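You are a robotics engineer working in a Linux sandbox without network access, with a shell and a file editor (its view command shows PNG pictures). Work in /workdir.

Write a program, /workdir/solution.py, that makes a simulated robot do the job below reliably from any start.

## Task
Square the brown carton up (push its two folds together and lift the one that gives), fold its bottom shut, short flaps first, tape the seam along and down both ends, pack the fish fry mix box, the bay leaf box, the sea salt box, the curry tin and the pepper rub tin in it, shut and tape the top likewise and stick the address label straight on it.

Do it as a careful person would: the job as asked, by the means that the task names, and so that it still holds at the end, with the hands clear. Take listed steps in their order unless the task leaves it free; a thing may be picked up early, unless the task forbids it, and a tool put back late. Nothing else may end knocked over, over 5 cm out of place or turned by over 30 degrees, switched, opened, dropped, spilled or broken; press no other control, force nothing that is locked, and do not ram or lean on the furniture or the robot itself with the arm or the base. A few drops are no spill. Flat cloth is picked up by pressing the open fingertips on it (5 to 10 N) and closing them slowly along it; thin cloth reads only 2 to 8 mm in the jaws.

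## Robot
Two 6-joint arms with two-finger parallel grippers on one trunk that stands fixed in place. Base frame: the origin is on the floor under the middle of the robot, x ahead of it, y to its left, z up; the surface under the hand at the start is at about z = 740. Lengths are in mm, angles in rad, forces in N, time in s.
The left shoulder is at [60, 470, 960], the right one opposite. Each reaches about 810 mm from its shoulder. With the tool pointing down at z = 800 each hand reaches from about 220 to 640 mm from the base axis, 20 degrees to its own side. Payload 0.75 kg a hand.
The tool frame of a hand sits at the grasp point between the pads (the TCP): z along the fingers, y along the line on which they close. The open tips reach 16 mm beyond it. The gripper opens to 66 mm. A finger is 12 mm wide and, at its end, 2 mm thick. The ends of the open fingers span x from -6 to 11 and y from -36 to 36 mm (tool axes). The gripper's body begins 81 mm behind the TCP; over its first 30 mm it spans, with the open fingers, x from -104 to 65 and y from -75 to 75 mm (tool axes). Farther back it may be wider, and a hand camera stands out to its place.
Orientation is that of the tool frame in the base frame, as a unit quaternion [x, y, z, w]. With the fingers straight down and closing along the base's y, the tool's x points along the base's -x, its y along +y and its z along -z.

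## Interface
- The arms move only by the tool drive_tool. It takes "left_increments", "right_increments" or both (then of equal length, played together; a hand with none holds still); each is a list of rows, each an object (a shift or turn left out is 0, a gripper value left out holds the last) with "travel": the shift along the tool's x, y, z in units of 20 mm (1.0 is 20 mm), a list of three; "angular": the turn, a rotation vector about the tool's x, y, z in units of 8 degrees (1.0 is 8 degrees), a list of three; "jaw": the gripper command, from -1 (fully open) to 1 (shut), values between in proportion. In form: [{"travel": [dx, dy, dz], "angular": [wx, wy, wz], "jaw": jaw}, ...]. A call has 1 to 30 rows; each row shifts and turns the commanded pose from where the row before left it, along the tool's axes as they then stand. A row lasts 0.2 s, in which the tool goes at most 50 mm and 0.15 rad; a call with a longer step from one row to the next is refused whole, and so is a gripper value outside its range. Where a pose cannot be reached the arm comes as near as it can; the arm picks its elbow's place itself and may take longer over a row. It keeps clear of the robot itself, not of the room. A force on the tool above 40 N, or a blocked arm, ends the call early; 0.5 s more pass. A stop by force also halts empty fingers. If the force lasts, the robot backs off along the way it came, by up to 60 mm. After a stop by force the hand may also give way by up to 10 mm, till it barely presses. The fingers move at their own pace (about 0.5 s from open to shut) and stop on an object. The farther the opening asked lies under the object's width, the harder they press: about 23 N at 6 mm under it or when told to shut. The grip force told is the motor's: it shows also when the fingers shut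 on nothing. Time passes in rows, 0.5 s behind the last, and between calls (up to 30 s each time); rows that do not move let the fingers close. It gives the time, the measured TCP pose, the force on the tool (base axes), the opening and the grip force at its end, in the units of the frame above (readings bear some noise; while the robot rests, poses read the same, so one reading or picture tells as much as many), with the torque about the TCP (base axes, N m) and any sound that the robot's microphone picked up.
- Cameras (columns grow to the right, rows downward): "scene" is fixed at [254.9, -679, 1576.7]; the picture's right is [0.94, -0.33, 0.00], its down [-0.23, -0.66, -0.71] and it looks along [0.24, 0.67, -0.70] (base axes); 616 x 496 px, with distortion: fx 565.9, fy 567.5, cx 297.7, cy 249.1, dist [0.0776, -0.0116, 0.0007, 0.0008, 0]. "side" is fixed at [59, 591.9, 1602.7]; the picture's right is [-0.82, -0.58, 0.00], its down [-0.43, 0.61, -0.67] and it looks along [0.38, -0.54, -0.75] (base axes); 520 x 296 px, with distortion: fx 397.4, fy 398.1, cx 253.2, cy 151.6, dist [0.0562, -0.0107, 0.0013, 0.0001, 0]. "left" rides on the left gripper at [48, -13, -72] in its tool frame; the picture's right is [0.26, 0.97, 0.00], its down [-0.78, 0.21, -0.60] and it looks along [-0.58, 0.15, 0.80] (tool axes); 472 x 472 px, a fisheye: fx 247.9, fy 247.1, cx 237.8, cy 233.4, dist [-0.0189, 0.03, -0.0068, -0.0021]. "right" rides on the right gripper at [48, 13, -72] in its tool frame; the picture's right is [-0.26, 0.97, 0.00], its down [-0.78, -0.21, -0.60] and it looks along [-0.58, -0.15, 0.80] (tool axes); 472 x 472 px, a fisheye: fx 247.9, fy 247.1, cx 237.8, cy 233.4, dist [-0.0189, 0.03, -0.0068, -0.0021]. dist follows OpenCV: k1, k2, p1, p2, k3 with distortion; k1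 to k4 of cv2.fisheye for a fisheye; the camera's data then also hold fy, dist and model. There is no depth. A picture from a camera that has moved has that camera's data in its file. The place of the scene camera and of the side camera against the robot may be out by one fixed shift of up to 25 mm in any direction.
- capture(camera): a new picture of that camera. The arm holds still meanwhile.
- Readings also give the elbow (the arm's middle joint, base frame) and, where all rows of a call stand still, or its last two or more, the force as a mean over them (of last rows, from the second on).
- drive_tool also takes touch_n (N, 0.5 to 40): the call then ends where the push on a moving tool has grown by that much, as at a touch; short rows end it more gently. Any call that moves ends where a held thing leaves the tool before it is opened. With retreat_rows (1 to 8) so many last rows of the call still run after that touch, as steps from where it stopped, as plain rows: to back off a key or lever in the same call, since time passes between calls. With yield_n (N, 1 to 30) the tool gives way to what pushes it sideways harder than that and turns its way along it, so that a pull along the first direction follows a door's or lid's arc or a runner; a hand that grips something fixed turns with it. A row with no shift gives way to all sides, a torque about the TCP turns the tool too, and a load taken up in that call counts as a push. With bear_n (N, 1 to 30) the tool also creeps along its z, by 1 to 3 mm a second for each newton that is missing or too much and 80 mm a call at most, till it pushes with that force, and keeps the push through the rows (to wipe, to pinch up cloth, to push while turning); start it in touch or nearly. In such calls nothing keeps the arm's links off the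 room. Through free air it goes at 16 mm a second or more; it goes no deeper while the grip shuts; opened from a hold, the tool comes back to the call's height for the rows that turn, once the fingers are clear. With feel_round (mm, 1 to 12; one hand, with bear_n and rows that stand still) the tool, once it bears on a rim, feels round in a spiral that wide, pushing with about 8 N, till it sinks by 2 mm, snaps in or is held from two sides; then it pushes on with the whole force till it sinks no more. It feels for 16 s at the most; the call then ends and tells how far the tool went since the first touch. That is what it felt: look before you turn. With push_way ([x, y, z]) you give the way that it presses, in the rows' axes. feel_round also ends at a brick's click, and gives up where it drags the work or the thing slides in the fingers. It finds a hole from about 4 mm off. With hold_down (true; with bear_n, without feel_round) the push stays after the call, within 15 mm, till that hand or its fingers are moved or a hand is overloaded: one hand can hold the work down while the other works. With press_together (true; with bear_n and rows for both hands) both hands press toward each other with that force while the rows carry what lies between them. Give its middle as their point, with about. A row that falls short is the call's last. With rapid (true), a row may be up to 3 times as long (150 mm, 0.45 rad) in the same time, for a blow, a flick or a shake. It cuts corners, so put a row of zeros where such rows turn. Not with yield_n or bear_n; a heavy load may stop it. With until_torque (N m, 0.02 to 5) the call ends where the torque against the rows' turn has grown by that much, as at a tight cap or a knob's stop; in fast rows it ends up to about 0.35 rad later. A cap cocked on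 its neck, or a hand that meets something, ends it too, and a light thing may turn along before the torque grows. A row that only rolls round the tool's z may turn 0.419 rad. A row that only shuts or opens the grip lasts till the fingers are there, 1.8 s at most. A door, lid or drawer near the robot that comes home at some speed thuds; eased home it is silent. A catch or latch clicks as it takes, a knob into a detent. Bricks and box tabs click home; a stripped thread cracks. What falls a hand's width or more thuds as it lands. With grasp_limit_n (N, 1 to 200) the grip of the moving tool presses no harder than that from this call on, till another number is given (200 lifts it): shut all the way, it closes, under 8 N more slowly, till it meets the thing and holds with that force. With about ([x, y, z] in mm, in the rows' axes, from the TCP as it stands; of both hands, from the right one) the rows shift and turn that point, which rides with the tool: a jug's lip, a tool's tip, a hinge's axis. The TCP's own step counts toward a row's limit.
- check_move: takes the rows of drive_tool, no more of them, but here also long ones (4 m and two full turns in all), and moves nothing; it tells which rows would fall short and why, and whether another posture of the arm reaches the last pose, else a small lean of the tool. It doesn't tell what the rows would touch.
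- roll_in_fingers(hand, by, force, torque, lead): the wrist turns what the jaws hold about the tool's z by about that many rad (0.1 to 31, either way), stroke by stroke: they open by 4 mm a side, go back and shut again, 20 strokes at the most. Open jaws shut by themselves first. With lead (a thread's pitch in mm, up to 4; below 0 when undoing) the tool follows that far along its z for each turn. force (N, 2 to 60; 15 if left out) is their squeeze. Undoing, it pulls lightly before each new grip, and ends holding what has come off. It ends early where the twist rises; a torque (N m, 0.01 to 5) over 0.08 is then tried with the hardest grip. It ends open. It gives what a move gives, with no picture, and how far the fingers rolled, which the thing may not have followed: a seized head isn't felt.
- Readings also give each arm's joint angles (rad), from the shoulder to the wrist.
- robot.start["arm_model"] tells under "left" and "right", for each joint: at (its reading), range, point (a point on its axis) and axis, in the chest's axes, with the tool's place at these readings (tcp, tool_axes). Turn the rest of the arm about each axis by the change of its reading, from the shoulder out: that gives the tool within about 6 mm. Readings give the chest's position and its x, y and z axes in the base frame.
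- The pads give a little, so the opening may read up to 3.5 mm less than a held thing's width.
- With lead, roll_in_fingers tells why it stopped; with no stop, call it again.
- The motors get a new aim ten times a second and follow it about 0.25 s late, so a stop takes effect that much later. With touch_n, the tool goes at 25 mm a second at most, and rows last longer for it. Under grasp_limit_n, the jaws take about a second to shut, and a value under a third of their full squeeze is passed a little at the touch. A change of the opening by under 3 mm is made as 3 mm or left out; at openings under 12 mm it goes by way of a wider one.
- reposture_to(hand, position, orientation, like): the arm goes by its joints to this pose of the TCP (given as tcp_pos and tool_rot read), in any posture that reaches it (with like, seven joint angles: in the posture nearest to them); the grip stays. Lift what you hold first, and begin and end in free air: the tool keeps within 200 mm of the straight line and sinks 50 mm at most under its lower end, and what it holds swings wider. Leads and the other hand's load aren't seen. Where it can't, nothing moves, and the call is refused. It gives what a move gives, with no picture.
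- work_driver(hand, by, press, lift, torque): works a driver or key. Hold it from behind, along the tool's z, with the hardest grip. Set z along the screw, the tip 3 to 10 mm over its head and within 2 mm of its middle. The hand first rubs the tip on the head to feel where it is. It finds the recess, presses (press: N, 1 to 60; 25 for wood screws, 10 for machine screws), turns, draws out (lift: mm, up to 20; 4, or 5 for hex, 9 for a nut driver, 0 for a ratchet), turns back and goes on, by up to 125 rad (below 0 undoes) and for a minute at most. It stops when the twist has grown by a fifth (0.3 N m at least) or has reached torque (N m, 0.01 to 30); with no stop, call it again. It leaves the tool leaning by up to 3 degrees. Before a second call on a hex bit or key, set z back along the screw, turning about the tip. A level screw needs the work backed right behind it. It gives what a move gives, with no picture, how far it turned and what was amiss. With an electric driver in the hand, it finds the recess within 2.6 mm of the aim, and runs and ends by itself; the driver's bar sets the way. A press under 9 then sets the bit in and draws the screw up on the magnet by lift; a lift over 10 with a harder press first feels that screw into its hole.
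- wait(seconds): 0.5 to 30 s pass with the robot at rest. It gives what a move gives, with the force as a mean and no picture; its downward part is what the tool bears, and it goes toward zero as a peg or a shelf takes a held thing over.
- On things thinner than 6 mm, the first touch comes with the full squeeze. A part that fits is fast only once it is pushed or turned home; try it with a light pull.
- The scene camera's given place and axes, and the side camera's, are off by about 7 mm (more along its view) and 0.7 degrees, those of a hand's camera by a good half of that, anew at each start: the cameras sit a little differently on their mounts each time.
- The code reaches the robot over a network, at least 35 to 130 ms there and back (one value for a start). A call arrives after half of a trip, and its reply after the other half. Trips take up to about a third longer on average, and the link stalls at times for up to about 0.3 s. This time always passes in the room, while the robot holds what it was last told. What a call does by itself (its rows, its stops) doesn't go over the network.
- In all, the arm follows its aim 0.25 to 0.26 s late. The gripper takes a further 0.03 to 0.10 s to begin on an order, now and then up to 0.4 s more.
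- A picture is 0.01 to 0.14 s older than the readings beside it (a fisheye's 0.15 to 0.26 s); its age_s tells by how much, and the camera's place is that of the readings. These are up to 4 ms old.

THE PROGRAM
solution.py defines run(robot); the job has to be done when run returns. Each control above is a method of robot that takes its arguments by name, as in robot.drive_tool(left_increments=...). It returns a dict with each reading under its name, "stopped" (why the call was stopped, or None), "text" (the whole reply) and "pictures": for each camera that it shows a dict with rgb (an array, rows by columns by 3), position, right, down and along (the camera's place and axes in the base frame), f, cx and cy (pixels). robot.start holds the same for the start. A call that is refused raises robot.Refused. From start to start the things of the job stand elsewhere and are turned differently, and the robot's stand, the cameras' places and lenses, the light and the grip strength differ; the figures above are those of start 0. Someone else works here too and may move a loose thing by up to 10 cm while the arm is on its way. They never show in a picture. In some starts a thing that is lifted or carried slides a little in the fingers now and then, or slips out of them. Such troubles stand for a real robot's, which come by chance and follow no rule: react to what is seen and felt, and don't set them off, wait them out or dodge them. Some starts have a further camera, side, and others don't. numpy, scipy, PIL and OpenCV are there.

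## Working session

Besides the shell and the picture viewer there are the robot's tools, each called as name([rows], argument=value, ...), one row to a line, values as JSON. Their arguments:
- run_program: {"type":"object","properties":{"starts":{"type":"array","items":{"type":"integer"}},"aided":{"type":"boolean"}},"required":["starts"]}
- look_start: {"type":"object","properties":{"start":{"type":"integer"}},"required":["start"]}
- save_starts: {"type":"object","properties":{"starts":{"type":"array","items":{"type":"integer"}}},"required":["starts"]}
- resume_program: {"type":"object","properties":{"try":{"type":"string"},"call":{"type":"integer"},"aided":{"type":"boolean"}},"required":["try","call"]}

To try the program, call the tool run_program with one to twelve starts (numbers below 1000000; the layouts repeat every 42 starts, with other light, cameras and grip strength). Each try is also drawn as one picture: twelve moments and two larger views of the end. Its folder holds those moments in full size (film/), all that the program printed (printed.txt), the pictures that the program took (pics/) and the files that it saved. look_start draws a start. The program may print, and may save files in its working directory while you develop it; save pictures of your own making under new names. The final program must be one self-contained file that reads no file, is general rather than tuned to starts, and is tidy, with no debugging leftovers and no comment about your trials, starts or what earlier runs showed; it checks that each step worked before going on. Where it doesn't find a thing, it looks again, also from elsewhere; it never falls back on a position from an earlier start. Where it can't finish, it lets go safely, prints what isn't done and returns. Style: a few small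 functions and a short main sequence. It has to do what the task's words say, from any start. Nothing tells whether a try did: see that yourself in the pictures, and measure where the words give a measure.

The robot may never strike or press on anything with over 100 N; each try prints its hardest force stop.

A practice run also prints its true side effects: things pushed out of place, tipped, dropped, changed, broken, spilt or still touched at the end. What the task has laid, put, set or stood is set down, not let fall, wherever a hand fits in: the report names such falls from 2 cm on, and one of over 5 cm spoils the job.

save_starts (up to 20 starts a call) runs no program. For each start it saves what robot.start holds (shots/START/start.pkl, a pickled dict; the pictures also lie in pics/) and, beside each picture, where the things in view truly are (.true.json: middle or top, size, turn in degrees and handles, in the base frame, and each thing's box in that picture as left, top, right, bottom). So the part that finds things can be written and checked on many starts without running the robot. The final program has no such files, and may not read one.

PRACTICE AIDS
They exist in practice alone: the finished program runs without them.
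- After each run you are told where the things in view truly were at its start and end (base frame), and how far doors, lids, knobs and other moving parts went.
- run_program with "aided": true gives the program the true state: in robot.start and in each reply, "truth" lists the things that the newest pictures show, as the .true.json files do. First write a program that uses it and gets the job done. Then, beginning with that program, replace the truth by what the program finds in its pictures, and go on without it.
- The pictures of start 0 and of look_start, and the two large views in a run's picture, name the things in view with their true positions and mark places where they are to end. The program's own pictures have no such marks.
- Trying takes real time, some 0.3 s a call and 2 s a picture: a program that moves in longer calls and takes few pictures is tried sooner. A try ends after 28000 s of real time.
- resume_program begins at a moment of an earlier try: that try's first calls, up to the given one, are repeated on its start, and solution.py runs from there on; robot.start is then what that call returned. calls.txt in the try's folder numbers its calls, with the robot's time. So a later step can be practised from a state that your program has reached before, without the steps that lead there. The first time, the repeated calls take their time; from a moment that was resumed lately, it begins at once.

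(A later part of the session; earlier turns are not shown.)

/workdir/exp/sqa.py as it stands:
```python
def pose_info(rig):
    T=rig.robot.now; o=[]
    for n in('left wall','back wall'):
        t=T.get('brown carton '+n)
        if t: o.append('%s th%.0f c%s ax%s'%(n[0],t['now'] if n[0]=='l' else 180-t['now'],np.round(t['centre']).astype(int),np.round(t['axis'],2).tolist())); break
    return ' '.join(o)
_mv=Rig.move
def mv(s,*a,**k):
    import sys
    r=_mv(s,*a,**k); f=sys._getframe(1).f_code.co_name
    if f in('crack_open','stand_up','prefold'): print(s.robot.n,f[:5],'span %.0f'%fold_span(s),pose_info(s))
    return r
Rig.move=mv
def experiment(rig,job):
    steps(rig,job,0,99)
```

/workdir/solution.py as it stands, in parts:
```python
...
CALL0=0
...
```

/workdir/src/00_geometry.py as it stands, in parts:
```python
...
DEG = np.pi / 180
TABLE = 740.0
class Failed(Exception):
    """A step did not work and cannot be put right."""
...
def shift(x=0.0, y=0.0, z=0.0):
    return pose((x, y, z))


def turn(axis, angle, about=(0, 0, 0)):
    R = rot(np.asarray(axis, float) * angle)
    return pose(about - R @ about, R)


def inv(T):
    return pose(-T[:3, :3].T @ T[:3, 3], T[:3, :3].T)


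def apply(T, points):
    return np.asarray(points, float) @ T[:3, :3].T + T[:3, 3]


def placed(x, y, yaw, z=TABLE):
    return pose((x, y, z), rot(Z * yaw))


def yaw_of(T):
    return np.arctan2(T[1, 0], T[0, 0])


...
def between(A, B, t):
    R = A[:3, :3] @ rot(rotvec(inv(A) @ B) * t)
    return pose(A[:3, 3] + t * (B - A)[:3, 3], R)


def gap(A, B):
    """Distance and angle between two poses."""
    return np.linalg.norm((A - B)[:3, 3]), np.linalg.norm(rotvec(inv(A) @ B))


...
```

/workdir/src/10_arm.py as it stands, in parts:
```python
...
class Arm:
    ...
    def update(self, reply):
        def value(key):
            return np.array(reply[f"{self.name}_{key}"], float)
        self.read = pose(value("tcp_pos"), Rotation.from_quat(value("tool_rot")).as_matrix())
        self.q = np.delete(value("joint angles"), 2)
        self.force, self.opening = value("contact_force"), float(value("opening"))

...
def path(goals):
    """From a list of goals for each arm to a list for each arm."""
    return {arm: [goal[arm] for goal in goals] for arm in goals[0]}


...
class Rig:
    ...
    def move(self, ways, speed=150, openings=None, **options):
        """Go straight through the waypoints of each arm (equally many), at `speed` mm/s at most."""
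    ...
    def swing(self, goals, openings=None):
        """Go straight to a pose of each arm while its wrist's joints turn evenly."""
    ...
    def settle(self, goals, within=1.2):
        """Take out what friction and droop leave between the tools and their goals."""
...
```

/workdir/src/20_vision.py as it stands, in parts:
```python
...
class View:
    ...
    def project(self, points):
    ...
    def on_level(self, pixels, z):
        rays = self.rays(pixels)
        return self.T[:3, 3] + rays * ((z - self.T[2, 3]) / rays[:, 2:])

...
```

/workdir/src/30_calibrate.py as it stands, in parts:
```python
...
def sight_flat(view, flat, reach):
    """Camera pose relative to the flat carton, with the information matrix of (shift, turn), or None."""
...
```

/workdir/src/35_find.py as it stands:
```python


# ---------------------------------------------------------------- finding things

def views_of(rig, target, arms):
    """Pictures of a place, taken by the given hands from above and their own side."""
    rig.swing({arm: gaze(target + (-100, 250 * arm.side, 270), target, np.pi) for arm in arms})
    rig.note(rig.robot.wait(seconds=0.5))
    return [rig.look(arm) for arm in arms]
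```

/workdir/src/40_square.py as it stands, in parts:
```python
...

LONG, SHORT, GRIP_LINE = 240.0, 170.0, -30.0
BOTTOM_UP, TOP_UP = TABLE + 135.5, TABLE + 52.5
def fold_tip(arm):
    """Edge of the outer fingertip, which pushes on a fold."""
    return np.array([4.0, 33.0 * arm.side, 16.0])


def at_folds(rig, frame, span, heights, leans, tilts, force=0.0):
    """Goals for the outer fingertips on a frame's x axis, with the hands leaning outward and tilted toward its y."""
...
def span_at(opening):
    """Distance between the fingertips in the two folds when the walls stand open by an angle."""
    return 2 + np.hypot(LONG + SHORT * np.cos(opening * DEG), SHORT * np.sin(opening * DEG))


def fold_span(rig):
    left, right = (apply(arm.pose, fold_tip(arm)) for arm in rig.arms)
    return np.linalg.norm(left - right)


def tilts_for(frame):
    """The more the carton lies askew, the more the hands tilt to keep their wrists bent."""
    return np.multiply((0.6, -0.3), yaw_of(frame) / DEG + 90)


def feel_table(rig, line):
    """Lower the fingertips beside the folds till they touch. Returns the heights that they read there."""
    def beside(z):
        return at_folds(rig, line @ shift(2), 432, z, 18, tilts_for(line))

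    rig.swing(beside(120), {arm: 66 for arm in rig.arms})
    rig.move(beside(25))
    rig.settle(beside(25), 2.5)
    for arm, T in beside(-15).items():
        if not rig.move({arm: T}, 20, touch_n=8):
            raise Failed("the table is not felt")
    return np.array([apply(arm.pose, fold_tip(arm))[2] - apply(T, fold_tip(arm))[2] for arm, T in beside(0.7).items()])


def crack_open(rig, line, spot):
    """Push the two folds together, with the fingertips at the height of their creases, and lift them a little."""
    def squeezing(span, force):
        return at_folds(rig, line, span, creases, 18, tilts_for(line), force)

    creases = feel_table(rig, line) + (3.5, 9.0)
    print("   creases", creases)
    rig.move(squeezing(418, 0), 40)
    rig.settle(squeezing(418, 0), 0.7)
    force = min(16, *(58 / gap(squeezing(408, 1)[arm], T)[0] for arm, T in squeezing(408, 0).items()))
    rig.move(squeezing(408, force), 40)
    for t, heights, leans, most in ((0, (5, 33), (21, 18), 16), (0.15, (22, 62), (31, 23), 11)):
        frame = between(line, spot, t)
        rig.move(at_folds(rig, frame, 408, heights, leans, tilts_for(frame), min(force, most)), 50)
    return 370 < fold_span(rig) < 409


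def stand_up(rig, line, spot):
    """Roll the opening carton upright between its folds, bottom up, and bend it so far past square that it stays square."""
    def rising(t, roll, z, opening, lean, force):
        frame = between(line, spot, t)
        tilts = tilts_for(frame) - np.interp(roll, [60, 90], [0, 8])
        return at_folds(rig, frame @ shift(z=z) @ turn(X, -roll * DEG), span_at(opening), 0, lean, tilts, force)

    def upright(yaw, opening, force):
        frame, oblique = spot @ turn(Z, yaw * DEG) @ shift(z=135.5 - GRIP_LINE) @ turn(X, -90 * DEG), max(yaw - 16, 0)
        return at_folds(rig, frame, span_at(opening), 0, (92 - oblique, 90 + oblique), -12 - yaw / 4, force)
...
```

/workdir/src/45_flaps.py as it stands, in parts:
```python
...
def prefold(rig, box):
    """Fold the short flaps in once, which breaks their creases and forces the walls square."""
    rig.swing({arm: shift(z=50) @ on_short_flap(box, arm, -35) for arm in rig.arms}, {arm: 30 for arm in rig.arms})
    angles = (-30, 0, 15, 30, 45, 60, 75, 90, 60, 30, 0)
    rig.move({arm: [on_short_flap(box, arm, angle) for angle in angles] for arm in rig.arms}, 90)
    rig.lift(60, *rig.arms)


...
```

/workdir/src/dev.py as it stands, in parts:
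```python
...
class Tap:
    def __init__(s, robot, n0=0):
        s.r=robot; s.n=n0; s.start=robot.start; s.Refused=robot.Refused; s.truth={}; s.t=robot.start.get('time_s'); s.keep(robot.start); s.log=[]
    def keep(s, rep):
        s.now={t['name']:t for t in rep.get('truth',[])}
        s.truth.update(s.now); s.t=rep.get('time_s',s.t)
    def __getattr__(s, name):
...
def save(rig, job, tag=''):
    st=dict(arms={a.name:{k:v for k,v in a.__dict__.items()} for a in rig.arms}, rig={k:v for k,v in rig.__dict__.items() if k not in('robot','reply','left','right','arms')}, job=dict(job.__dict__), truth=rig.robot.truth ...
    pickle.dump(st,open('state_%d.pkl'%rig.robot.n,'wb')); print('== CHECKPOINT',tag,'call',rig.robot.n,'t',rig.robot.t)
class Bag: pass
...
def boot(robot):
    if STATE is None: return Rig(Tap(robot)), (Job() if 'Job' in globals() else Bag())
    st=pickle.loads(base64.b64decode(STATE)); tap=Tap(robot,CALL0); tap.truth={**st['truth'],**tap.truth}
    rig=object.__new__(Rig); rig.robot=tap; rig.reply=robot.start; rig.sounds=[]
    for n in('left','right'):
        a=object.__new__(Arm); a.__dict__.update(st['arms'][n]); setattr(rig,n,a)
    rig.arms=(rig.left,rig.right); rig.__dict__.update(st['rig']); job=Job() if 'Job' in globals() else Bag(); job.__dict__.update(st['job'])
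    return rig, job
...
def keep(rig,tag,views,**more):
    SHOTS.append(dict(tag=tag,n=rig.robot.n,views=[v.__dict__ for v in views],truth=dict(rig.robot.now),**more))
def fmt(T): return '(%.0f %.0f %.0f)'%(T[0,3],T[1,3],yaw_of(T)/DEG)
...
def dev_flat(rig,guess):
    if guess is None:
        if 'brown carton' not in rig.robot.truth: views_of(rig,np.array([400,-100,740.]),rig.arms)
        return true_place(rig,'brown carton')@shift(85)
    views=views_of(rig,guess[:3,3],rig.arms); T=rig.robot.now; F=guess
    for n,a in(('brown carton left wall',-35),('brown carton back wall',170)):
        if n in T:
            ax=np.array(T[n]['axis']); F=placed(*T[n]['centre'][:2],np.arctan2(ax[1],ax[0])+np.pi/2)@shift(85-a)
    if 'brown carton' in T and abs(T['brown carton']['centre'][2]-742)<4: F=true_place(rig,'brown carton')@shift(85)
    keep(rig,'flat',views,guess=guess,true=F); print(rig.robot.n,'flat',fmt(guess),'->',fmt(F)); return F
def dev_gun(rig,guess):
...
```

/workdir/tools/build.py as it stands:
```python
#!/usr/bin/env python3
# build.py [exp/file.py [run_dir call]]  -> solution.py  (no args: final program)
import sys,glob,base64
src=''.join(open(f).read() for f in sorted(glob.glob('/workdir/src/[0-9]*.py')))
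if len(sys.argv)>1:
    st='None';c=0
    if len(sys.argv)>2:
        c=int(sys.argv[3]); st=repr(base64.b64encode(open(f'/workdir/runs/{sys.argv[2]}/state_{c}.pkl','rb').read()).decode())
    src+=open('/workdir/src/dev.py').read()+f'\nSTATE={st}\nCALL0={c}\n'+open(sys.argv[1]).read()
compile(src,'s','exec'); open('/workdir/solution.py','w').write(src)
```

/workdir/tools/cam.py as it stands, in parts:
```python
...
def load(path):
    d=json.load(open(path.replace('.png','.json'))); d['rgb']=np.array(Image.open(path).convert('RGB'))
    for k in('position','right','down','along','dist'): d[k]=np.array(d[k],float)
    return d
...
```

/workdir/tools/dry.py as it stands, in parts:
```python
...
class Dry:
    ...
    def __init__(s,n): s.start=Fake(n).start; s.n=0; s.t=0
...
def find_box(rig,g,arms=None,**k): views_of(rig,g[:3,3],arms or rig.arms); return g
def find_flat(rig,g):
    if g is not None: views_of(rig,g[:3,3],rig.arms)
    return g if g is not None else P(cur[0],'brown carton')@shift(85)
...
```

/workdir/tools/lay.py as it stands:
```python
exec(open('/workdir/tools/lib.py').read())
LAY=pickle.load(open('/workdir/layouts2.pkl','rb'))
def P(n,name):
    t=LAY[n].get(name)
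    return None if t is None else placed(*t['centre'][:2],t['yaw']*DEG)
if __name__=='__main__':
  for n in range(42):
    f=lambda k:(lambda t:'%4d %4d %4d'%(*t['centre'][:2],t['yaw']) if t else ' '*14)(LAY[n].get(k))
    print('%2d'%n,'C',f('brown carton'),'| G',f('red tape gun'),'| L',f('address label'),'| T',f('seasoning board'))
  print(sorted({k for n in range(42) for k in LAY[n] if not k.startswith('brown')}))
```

```bash
cd /workdir; cat exp/sq21.py; for s in 12 26 29; do echo == $s; cat runs/079_start$s/out.txt | tail -22; done; ls runs/079_start26 runs/079_start26/film; cat tools/mont.py tools/last.sh tools/pics.sh
```

```text
def experiment(rig,job):
    L,R=rig.arms; F0=job.flat; F=F0@shift(y=-2)
    def tip(a): return apply(inv(F)@a.pose,fold_tip(a))
    def show(t=''):
        T=rig.robot.now; c=T.get('brown carton',{}); d=fold_span(rig)-2
        print(rig.robot.n,t,tip(L),tip(R),'D %.1f th %.1f'%(d,np.arccos(np.clip((d*d-240**2-170**2)/2/240/170,-1,1))/DEG),T.get('brown carton left wall',{}).get('now'),c.get('centre'),c.get('yaw'),c.get('tilt'))
    ends={L:(-120,3.5),R:(290,9.5)}; lean=18*DEG
    at=lambda arm,out,z:at_fold(F,arm,ends[arm][0]-arm.side*out,z,lean)
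    rig.swing({a:at(a,9,100) for a in rig.arms},openings={L:66,R:66})
    rig.move({a:at(a,9,20) for a in rig.arms})
    floor={}
    for a in rig.arms:
        rig.move({a:at(a,9,-15)},speed=20,touch_n=8); floor[a]=tip(a)[2]-0.7
    show('touch')
    g={a:at(a,4,floor[a]+ends[a][1]) for a in rig.arms}; rig.move(g,speed=40); rig.settle(g,0.7); show('at')
    g={a:at(a,-1,floor[a]+ends[a][1]) for a in rig.arms}
    rig.move({a:a.pressing(T,F[:3,0]*a.side*SQUEEZE) for a,T in g.items()},speed=40); show('squeezed')
    def go(states,speed=100,f=None,t=''):
        ways={L:[],R:[]}
        for z,psi,th,leans,roll,e in states:
            D=F@shift(85,0,z)@turn(X,-roll*DEG)@turn(Y,-psi*DEG)
            for a,T in between_folds(rig,D,th*DEG,leans,e,f).items(): ways[a].append(T)
        rig.move(ways,speed=speed); show(t+str(states[-1][:3]))
        T=rig.robot.now; print('     mid',[apply(inv(F),T['brown carton '+n]['centre']).round() for n in('left wall','right wall') if 'brown carton '+n in T])
    go([(19,4,7,(17,22),0,0)],40); go([(42,5.6,18,(26,28),0,0)],50); save(rig,job,'crack')
    go([(85,0,28,(50,50),0,0),(135,0,38,(90,90),0,0)]+[(135+45*np.sin(r*DEG),0,38+r/3.5,(90,90),r,0) for r in (15,30,45,60,75,90)]+[(165,0,70,(90,90),90,12),(146,0,76,(90,90),90,24)],130)
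    save(rig,job,'up')
    for top,low in ((90,40),(114,55),(135,70)):
        go([(146,0,top,(90,90),90,24),(141,0,top,(90,90),90,24)],60)
        if top==90: rig.note(rig.robot.wait(seconds=30)); show('held')
        for th in np.linspace(top,low,5)[1:]: go([(141,0,th,(90,90),90,24)],60,0,'  rel')
    rig.note(rig.robot.wait(seconds=10)); show(); snap(rig,'scene')
== 12
75 stand span 376 l th2 c[327 100 749] ax[-0.97, -0.22, 0.0]
76 stand span 428 l th2 c[327 100 749] ax[-0.97, -0.22, 0.0]
80 box (365 -100 95)->(304 -28 102) C None None None LW=2
82 prefo span 256 l th2 c[327 100 749] ax[-0.97, -0.22, 0.0]
87 box (304 -28 102)->(304 -28 102) C [335.0, 66.0, 742.0] -77.0 0 LW=2
== CHECKPOINT 2 squaring the carton up call 87 t 131.7
101 box (304 -28 102)->(304 -28 102) C [335.0, 66.0, 742.0] -77.0 0 LW=2
110 box (365 -100 140)->(304 -28 103) C None None None LW=2
== CHECKPOINT 3 folding the bottom shut call 110 t 181.6
117 box (304 -28 103)->(304 -28 103) C None None None LW=2
119 gun (388 -465 -35) -> (391 -447 -34)
148 FAILED C None None None LW=2
   line 1089, in experiment
   line 1065, in steps
   line 932, in tape_shut
   line 896, in tape_seam
   line 869, in along_wall
   line 864, in stick
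<run_path>.Failed: the tape does not stick

== CHECKPOINT end call 148 t 237.6
min slack {'mvR': (0.11, 113)}
== 26
69 crack span 411 l th8 c[490  27 759] ax[-0.88, 0.47, 0.0]
70 crack span 406 l th21 c[485  32 780] ax[-0.92, 0.39, 0.0]
71 stand span 369 l th55 c[475   8 918] ax[-0.89, 0.07, 0.45]
72 stand span 186 l th129 c[ 444  -19 1005] ax[-0.98, -0.22, 0.0]
73 stand span 260 l th109 c[397  15 929] ax[-0.83, -0.56, 0.01]
74 stand span 375 l th65 c[398  11 822] ax[-0.83, -0.56, 0.0]
75 stand span 430 l th64 c[399  10 821] ax[-0.83, -0.56, 0.0]
79 box (415 -100 95)->(428 -116 123) C [447.0, -60.0, 742.0] -56.0 0 LBF=1 LW=64
  [81] left hand out of reach, approached as far as the arm can: row 11 (row 11: joint 6 at its end (1 is at the shoulder); short by 15.0 mm and 0.07 rad)
81 FAILED C [447.0, -60.0, 742.0] -56.0 0 LBF=1 LW=64
   line 1089, in experiment
   line 1065, in steps
   line 603, in square_up
   line 660, in prefold
   line 1084, in mv
   line 262, in move
   line 982, in _p
   line 249, in play
<run_path>.Failed: a pose is out of reach

== CHECKPOINT end call 81 t 124.3
min slack {'mvL': (-0.05, 80), 'prefoldL': (-0.0, 79)}
== 29
42 gun False -> (424 -418 6)
== CHECKPOINT 0 looking round call 42 t 56.8
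44 gun (424 -418 6) -> (424 -418 6)
== CHECKPOINT 1 making room call 54 t 72.9
58 flat (411 -104 -92) -> (406 -102 -92)
   creases [8.4 8.6]
65 crack span 426 l th2 c[410  18 749] ax[-1.0, 0.03, 0.0]
70 crack span 351 l th2 c[418  41 749] ax[-1.0, 0.08, 0.0]
71 crack span 346 l th2 c[417  41 753] ax[-1.0, 0.09, 0.0]
72 crack span 363 l th2 c[418  41 749] ax[-1.0, 0.08, 0.0]
72 FAILED C [415.0, 6.0, 742.0] -94.0 0 LW=2
   line 1089, in experiment
   line 1065, in steps
   line 601, in square_up
<run_path>.Failed: the carton does not open

== CHECKPOINT end call 72 t 99.4
min slack {'calibrateL': (0.11, 26)}
runs/079_start26:
calls.txt
film
film.png
log.pkl
out.txt
pics
printed.txt
shots.pkl
solution.py
state_41.pkl
state_53.pkl
state_81.pkl

runs/079_start26/film:
00_0s.png
01_11s.png
02_30s.png
03_35s.png
04_49s.png
05_55s.png
06_67s.png
07_82s.png
08_94s.png
09_103s.png
10_115s.png
11_124s.png
import sys
from PIL import Image, ImageDraw
def mont(files,out,cols=3,scale=1.0,crop=None,labels=None):
    ims=[Image.open(f).convert('RGB') if isinstance(f,str) else Image.fromarray(f) for f in files]
    if crop: ims=[i.crop(crop) for i in ims]
    ims=[i.resize((int(i.width*scale),int(i.height*scale)),Image.LANCZOS) for i in ims]
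    w=max(i.width for i in ims);h=max(i.height for i in ims)
    rows=(len(ims)+cols-1)//cols
    M=Image.new('RGB',(w*min(cols,len(ims)),h*rows))
    d=ImageDraw.Draw(M)
    for k,i in enumerate(ims):
        M.paste(i,((k%cols)*w,(k//cols)*h))
        t=labels[k] if labels else (files[k][-28:] if isinstance(files[k],str) else str(k))
        d.text(((k%cols)*w+3,(k//cols)*h+3),t,fill=(255,255,0))
    M.save(out)
if __name__=='__main__':
    out=sys.argv[1];cols=int(sys.argv[2]);scale=float(sys.argv[3])
    a=sys.argv[4:];crop=None
    if a[0].startswith('crop='): crop=tuple(map(int,a[0][5:].split(',')));a=a[1:]
    mont(a,out,cols,scale,crop)
#!/bin/bash
# print printed.txt of the newest run(s)
n=$(ls /workdir/runs | tail -1 | cut -d_ -f1); for d in /workdir/runs/${n}_*; do echo "## $d"; cut -c1-${1:-260} $d/out.txt $d/printed.txt 2>/dev/null| sed "s/np.float64//g; s/\.0,/,/g; s/\.0\]/]/g; s/  */ /g"; done
#!/bin/bash
# pics.sh cols scale [pattern] [lastN]: montage of the newest run's pictures
d=${RUN:-$(ls -d /workdir/runs/* | tail -1)}
python3 /workdir/tools/mont.py /workdir/v/a.png $1 $2 $(ls $d/pics/*${3}*.png | grep -v '/000_' | tail -${4:-12})
```

View /workdir/start0/pics/000_scene.png

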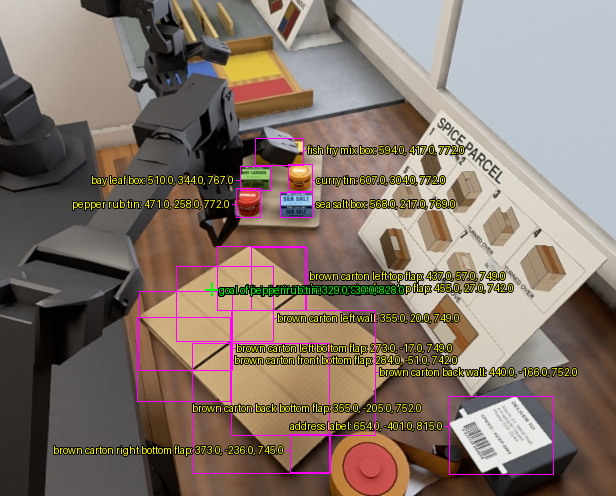

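```bash
cd /workdir; grep -h creases runs/07[789]*/out.txt; grep -n "crack\|stand" runs/079_start12/out.txt runs/078*/out.txt | cut -c1-130; python3 tools/lay.py | head -50; python3 tools/mont.py v/a.png 2 0.8 runs/079_start12/film/0[45]*.png
```

```text
   creases [3.6 8.6]
   creases [ 2.7 10.7]
   creases [8.4 8.6]
runs/079_start12/out.txt:7:64 crack span 427 l th2 c[281 129 749] ax[-0.91, -0.41, 0.0]
runs/079_start12/out.txt:8:69 crack span 409 l th2 c[281 132 749] ax[-0.92, -0.4, 0.0]
runs/079_start12/out.txt:9:70 crack span 409 l th7 c[281 127 756] ax[-0.92, -0.39, 0.0]
runs/079_start12/out.txt:10:71 crack span 406 l th16 c[295 118 782] ax[-0.94, -0.34, -0.08]
runs/079_start12/out.txt:11:72 stand span 360 l th2 c[327 100 749] ax[-0.97, -0.22, 0.0]
runs/079_start12/out.txt:12:73 stand span 178 l th2 c[327 100 749] ax[-0.97, -0.22, 0.0]
runs/079_start12/out.txt:13:74 stand span 257 l th2 c[327 100 749] ax[-0.97, -0.22, 0.0]
runs/079_start12/out.txt:14:75 stand span 376 l th2 c[327 100 749] ax[-0.97, -0.22, 0.0]
runs/079_start12/out.txt:15:76 stand span 428 l th2 c[327 100 749] ax[-0.97, -0.22, 0.0]
runs/078_start26/out.txt:7:69 crack span 423 l th2 c[420 -17 749] ax[-1.0, 0.03, 0.0]
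runs/078_start26/out.txt:8:74 crack span 411 l th3 c[421 -20 752] ax[-1.0, 0.03, 0.0]
runs/078_start26/out.txt:9:75 crack span 410 l th7 c[424 -23 758] ax[-1.0, 0.04, 0.0]
runs/078_start26/out.txt:10:76 crack span 408 l th14 c[417 -19 774] ax[-1.0, 0.04, 0.04]
runs/078_start26/out.txt:11:77 crack span 408 l th15 c[421 -19 806] ax[-0.98, 0.04, 0.19]
runs/078_start35/out.txt:7:71 crack span 425 l th2 c[465 -27 752] ax[-0.99, 0.15, 0.0]
runs/078_start35/out.txt:8:76 crack span 329 l th2 c[455 -51 749] ax[-1.0, 0.07, 0.0]
runs/078_start35/out.txt:9:77 crack span 326 l th2 c[455 -51 749] ax[-1.0, 0.07, 0.0]
runs/078_start35/out.txt:10:78 crack span 371 l th2 c[455 -51 749] ax[-1.0, 0.07, 0.0]
runs/078_start35/out.txt:11:79 crack span 375 l th2 c[455 -51 749] ax[-1.0, 0.07, 0.0]
 0 C  369  -12  -65 | G                | L  654 -401  -87 | T               
 1 C  468   17  -91 | G                | L  678 -419  -72 | T  502  348 -139
 2 C  353  -15  -93 | G                | L  698 -396  -73 | T  473  382  100
 3 C  299  -49  -77 | G                | L  640 -507  -81 | T  342  270    3
 4 C  445   55  -90 | G                | L  689 -330  -90 | T  417  429 -180
 5 C  484  -39  -86 | G                | L  728 -403  -65 | T               
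 6 C  421  -62  -72 | G                | L  733 -449  -98 | T  468  298  134
 7 C  432   47 -105 | G                | L  753 -397  -80 | T  593  359  100
 8 C  474  -59  -99 | G                | L  736 -445  -82 | T  459  321  124
 9 C  426   13  -98 | G                | L  702 -318  -95 | T               
10 C  495   55  -90 | G                | L  739 -330  -90 | T  508  381  -78
11 C  387   24  -77 | G                | L  725 -333  -82 | T               
12 C  295   97  -66 | G                | L  603 -293  -76 | T               
13 C  395  -95  -90 | G                | L  639 -480  -90 | T  492  288  158
14 C  419  -30  -87 | G                | L  639 -380  -90 | T  413  355   72
15 C  341  -77  -90 | G                | L  587 -461  -91 | T  407  302  -35
16 C  451  -35  -87 | G                | L  653 -401  -97 | T               
17 C  409   53  -71 | G                | L  665 -375 -117 | T  393  371  -16
18 C                | G                | L  689 -430  -90 | T               
19 C  343  149  -67 | G                | L  651 -309  -94 | T  527  419  -91
20 C  357    1  -79 | G                | L  647 -387  -98 | T  454  341 -147
21 C  371 -119 -105 | G                | L  575 -504  -94 | T               
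22 C  358   44  -96 | G                | L  655 -381  -93 | T  390  376 -177
23 C  395  -45  -90 | G                | L  639 -430  -90 | T  494  296 -167
24 C  445  -95  -90 | G                | L  689 -480  -90 | T  510  239  -99
25 C  440  -21  -78 | G                | L  731 -414  -56 | T  480  318  167
26 C  478    2 -118 | G                | L  690 -450  -96 | T               
27 C  395  -45  -90 | G                | L  639 -430  -90 | T  445  339  132
28 C  480   38  -98 | G                | L  697 -360  -81 | T  619  370   76
29 C  409  -17  -92 | G                | L  653 -472  -76 | T  475  271  110
30 C  395    5  -90 | G                | L  639 -380  -90 | T               
31 C  373   -2  -64 | G                | L  651 -395  -87 | T  441  333  136
32 C  395  -45  -90 | G                | L  639 -430  -90 | T  464  270  177
33 C  407   74  -95 | G                | L  629 -320  -93 | T               
34 C  395   34  -70 | G                | L  685 -386  -90 | T               
35 C  462  -91  -98 | G                | L  756 -441  -92 | T  540  262   76
36 C  445  -45  -90 | G                | L  689 -430  -90 | T               
37 C  395   55  -90 | G                | L  639 -330  -90 | T               
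38 C  345    5  -90 | G                | L  589 -380  -90 | T  383  343  -23
39 C  481   64  -99 | G  459 -300  -10 | L  702 -354 -115 | T  448  332   98
40 C  460   -2  -91 | G                | L  740 -424  -63 | T  499  314  -32
41 C  448  -32 -104 | G                | L  676 -433  -94 | T  490  332  -70
['address label', 'bay leaf box', 'curry tin', 'fish fry mix box', 'linen tray', 'pepper rub tin', 'red tape gun', 'sea salt box', 'seasoning board']
```

View /workdir/v/a.png

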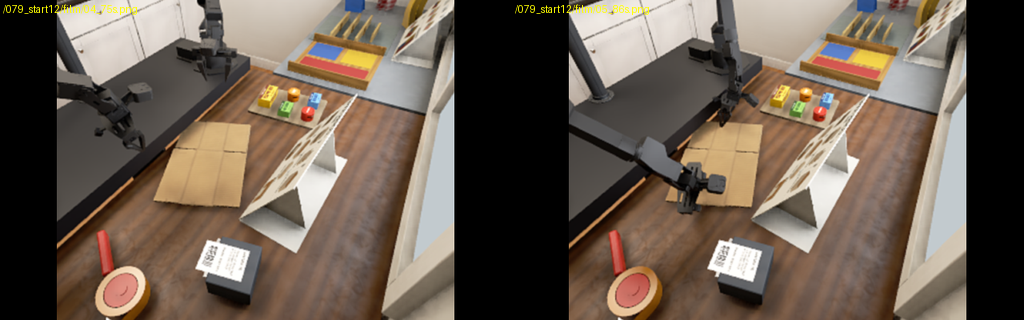

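```bash
cd /workdir; cat tools/lib.py; cat > /tmp/a.py <<'E'
exec(open('/workdir/tools/lib.py').read())
import pickle,glob
for d in sorted(glob.glob('/workdir/runs/07[789]*')):
    for s in pickle.load(open(d+'/shots.pkl','rb')):
        if s['tag']=='flat':
            o=[]
            for vd in s['views']:
                v=object.__new__(View); v.__dict__.update(vd); si=sight_flat(v,s['guess'],26)
                if si:
                    T=v.T@inv(si[0]); p=v.on_level(v.project(T[:3,3]),TABLE)[0]; o.append(np.r_[p[:2],yaw_of(T)/DEG].round(1))
            f=lambda T:np.r_[T[:2,3],yaw_of(T)/DEG].round(1)
            print(d[-11:],s['n'],'guess',f(s['guess']),'true',f(s['true']),'seen',*o)
E
python3 /tmp/a.py
```

```text
import glob,json,pickle,sys
from PIL import Image
sys.path.insert(0,'/workdir/tools')
from mont import mont
for _f in sorted(glob.glob('/workdir/src/[0-9]*.py')): exec(compile(open(_f).read(),_f,'exec'))
np.set_printoptions(precision=2,suppress=True,linewidth=200)
class Fake:
    def __init__(s,n=0): s.start=pickle.load(open(f'/workdir/shots/{n}/start.pkl','rb'))
def loadpic(path):
    d=json.load(open(path.replace('.png','.json'))); d['rgb']=np.array(Image.open(path).convert('RGB')); return d
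def asview(d):
    v=object.__new__(View); v.__dict__.update(d); return v
def rect(v,o,ex,ey,w,h,res=1.0,gain=1.0,step=None):
    U,V=np.meshgrid((np.arange(int(w/res))-w/res/2)*res,(np.arange(int(h/res))-h/res/2)*res)
    m=v.project(np.array(o,float)+U[...,None]*np.array(ex,float)+V[...,None]*np.array(ey,float)).astype(np.float32)
    im=cv2.remap(v.rgb,m[...,0],m[...,1],cv2.INTER_CUBIC); im=(255*(im/255.)**(1/gain)).astype(np.uint8)
    if step:
        H,W=im.shape[:2]; o=im.copy()
        for k in range(-60,61):
            x=int(W/2+k*step/res);y=int(H/2+k*step/res); c=(0,255,255) if k%5==0 else (255,255,255)
            cv2.line(o,(x,0),(x,H),c,1);cv2.line(o,(0,y),(W,y),c,1)
        im=cv2.addWeighted(im,.7,o,.3,0)
    return im
def newest(): 
    return sorted(glob.glob('/workdir/runs/*'))[-1]
078_start12 58 guess [329.   16.7 -66.2] true [329.6  19.3 -66. ] seen [329.2  14.7 -66.3] [327.9  16.8 -66.2]
078_start26 55 guess [ 438.5  -69.6 -118. ] true [ 438.1  -73.1 -118. ] seen [ 438.1  -69.  -118. ] [ 439.   -68.5 -118.1]
078_start26 64 guess [ 415. -140.  -90.] true [ 416.  -136.9  -92. ] seen [ 417.6 -134.6  -91.4] [ 417.2 -133.7  -91.7]
078_start35 57 guess [ 445.3 -181.7  -98.6] true [ 449.6 -174.4  -97. ] seen [ 445.1 -181.7  -97.5] [ 446.1 -179.8  -97.8]
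078_start35 66 guess [ 415. -140.  -90.] true [ 447.6 -143.4  -97. ] seen [ 442.2 -150.   -97.9]
079_start12 58 guess [328.8  16.5 -66.2] true [329.6  19.3 -66. ] seen [328.4  15.4 -66.3] [327.5  15.7 -66.3]
079_start26 57 guess [ 438.2  -69.3 -118. ] true [ 438.1  -73.1 -118. ] seen [ 438.   -68.7 -118. ] [ 438.9  -68.6 -118.1]
079_start29 58 guess [ 410.8 -103.9  -92.4] true [ 406.  -101.9  -92. ] seen [ 411.4 -103.9  -92.2] [ 410.9 -104.   -92.7]
```

```bash
cd /workdir
cat >> src/35_find.py <<'E'


def flat_seen(views, guess):
    """The flat carton's place from its edges in the views, or None."""
    places = []
    for view in views:
        sight = sight_flat(view, guess, 26)
        if sight:
            T = view.T @ inv(sight[0])
            places.append([*view.on_level(view.project(T[:3, 3]), TABLE)[0, :2], yaw_of(T)])
    return placed(*np.mean(places, axis=0)) if places else None
E
python3 - <<'E'
import re
p='/workdir/src/dev.py'; s=open(p).read()
s=s.replace("""s.r=robot; s.n=n0;""","""s.offset=offset; s.r=robot; s.n=n0;""").replace("def __init__(s, robot, n0=0):","def __init__(s, robot, n0=0, offset=np.zeros(3)):")
s=s.replace("""        s.now={t['name']:t for t in rep.get('truth',[])}
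""","""        s.now={t['name']:{k:(np.round(np.add(v,s.offset),1).tolist() if k in('centre','pivot','handles','top') and len(v) else v) for k,v in t.items()} for t in rep.get('truth',[])}
""")
s=s.replace("truth=rig.robot.truth)\n    pickle","truth=rig.robot.truth, offset=rig.robot.offset)\n    pickle").replace("tap=Tap(robot,CALL0);","tap=Tap(robot,CALL0,st['offset']);")
s=s.replace("""    keep(rig,'flat',views,guess=guess,true=F); print(rig.robot.n,'flat',fmt(guess),'->',fmt(F)); return F""","""    keep(rig,'flat',views,guess=guess,true=F); S=flat_seen(views,F); print(rig.robot.n,'flat',fmt(guess),'->',fmt(F),'seen',S is not None and fmt(S)); return F if S is None else S
_cal=calibrate
def calibrate(rig,flat):
    F=_cal(rig,flat); t=rig.robot.truth['brown carton']; rig.robot.offset=np.r_[apply(F,(-85,0,0))[:2]-t['centre'][:2],0]; print('offset',rig.robot.offset,'yaw',round(yaw_of(F)/DEG-t['yaw'],1)); return F""")
open(p,'w').write(s)
p='/workdir/src/40_square.py'; s=open(p).read()
a=s.index('def feel_table'); 
s=s[:a]+'''def feel_table(rig, line):
    """Lower the fingertips beside the folds till they touch. Returns the heights that they read there."""
    def beside(z):
        return at_folds(rig, line @ shift(2), 428, z, 18, tilts_for(line))

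    rig.swing(beside(120), {arm: 66 for arm in rig.arms})
    rig.move(beside(20))
    rig.settle(beside(20), 1.5)
    for arm, T in beside(-15).items():
        if not rig.move({arm: T}, 20, touch_n=8):
            raise Failed("the table is not felt")
    heights = np.array([apply(arm.pose, fold_tip(arm))[2] - apply(T, fold_tip(arm))[2] for arm, T in beside(0.7).items()])
    return np.where(abs(heights) < 3.5, heights, 0)


def crack_open(rig, line):
    """Push the two folds together, with the fingertips at the height of their creases, and lift them a little."""
    def squeezing(span, force):
        return at_folds(rig, line, span, creases, 18, tilts_for(line), force)

    creases = feel_table(rig, line) + (3.5, 9.0)
    print("   creases", creases)
    rig.move(squeezing(418, 0), 40)
    rig.settle(squeezing(418, 0), 0.7)
    force = min(16, *(58 / gap(squeezing(408, 1)[arm], T)[0] for arm, T in squeezing(408, 0).items()))
    rig.move(squeezing(408, force), 40)
    for heights, leans, most in (((5, 33), (21, 18), 16), ((16, 56), (31, 23), 10)):
        rig.move(at_folds(rig, line, 408, heights, leans, tilts_for(line), min(force, most)), 50)
    return 370 < fold_span(rig) < 409


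def stand_up(rig, line, spot):
    """Roll the opening carton upright between its folds, bottom up, and bend it so far past square that it stays square."""
    def rising(t, roll, z, opening, lean, force):
        frame = between(line, spot, t)
        tilts = tilts_for(frame) - np.interp(roll, [60, 90], [0, 8])
        return at_folds(rig, frame @ shift(z=z) @ turn(X, -roll * DEG), span_at(opening), 0, lean, tilts, force)

    def upright(yaw, opening, force):
        frame, oblique = spot @ turn(Z, yaw * DEG) @ shift(z=136.5 - GRIP_LINE) @ turn(X, -90 * DEG), max(yaw - 16, 0)
        return at_folds(rig, frame, span_at(opening), 0, (92 - oblique, 90 + oblique), -12 - yaw / 4, force)

    slide = [at_folds(rig, T, 407, (22, 58), (31, 23), tilts_for(T), 9) for T in (between(line, spot, t) for t in (0.3, 0.6))]
    steps = ((0.8, 0, 85, 28, 50, 7), (1, 0, 125, 34, 75, 6), (1, 0, 150, 40, 90, 5.5), (1, 22, 175, 44, 90, 5),
             (1, 45, 190, 48, 90, 5), (1, 68, 190, 53, 90, 4.5), (1, 90, 175, 58, 90, 4))
    rig.move(path(slide), 70)
    for step in steps:
        rig.move(rising(*step), 110)
    rig.move(upright(0, 64, 4), 110)
    rig.move(path([upright(16 * t, 64 + 70 * t, 3 - t) for t in np.linspace(0.125, 1, 8)]), 90)
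    rig.move(path([upright(16 + 24 * t, 134 - 30 * t, 1) for t in np.linspace(0.2, 1, 5)]), 70)
    rig.move(path([upright(40, opening, 0) for opening in (85, 50)]), 70)
    rig.move({arm: shift(z=60) @ arm.goal @ shift(z=-30) for arm in rig.arms})
    return placed(*spot[:2, 3], 95 * DEG, BOTTOM_UP)


def square_up(rig, job):
    line, spot = find_flat(rig, job.flat) @ shift(y=GRIP_LINE), placed(*job.spot, -90 * DEG)
    if not crack_open(rig, line):
        raise Failed("the carton does not open")
    box = find_box(rig, stand_up(rig, line, spot))
    prefold(rig, box)
    job.box = find_box(rig, box)
'''
s=s.replace("240.0, 170.0, -30.0","240.0, 170.0, -8.0")
open(p,'w').write(s)
E
sed -i 's/steps(rig,job,0,99)/steps(rig,job,0,2)/' exp/sqa.py; python3 tools/dry.py; python3 tools/build.py exp/sqa.py
```

```text
   creases [2.8 8.3]
   creases [2.8 8.3]
   creases [2.8 8.3]
   creases [2.8 8.3]
   creases [2.8 8.3]
   creases [2.8 8.3]
   creases [2.8 8.3]
   creases [2.8 8.3]
   creases [2.8 8.3]
   creases [2.8 8.3]
   creases [2.8 8.3]
   creases [2.8 8.3]
   creases [2.8 8.3]
   creases [2.8 8.3]
   creases [2.8 8.3]
   creases [2.8 8.3]
   creases [2.8 8.3]
   creases [2.8 8.3]
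   creases [2.8 8.3]
   creases [2.8 8.3]
   creases [2.8 8.3]
   creases [2.8 8.3]
   creases [2.8 8.3]
   creases [2.8 8.3]
   creases [2.8 8.3]
   creases [2.8 8.3]
   creases [2.8 8.3]
   creases [2.8 8.3]
   creases [2.8 8.3]
   creases [2.8 8.3]
   creases [2.8 8.3]
   creases [2.8 8.3]
   creases [2.8 8.3]
   creases [2.8 8.3]
   creases [2.8 8.3]
   creases [2.8 8.3]
   creases [2.8 8.3]
   creases [2.8 8.3]
   creases [2.8 8.3]
   creases [2.8 8.3]
   creases [2.8 8.3]
time 282
near stand_up:92R {(33, 'addres'): 9, (38, 'addres'): 9, (0, 'addres'): 10}
near feel_table:50L {(29, 'season'): 4, (3, 'pepper'): 7, (40, 'season'): 7}
near stand_up:90R {(38, 'addres'): 2}
near stand_up:91R {(38, 'addres'): 3}
```

```bash
cd /workdir; sed -i 's/^from\b/from/; 1,3s/^import sys,io,contextlib/import sys,io,contextlib/' tools/dry.py; sed -i 's/^for _f in glob.glob(.\/workdir\/tools\/dry_more.py.)/_pr=print\ndef print(*a,**k):\n    if not str(a[0]).startswith("   "): _pr(*a,**k)\n&/' tools/dry.py; python3 tools/dry.py 3 | head -3
```

```text
time 283
near feel_table:50L {(3, 'pepper'): 7}
```

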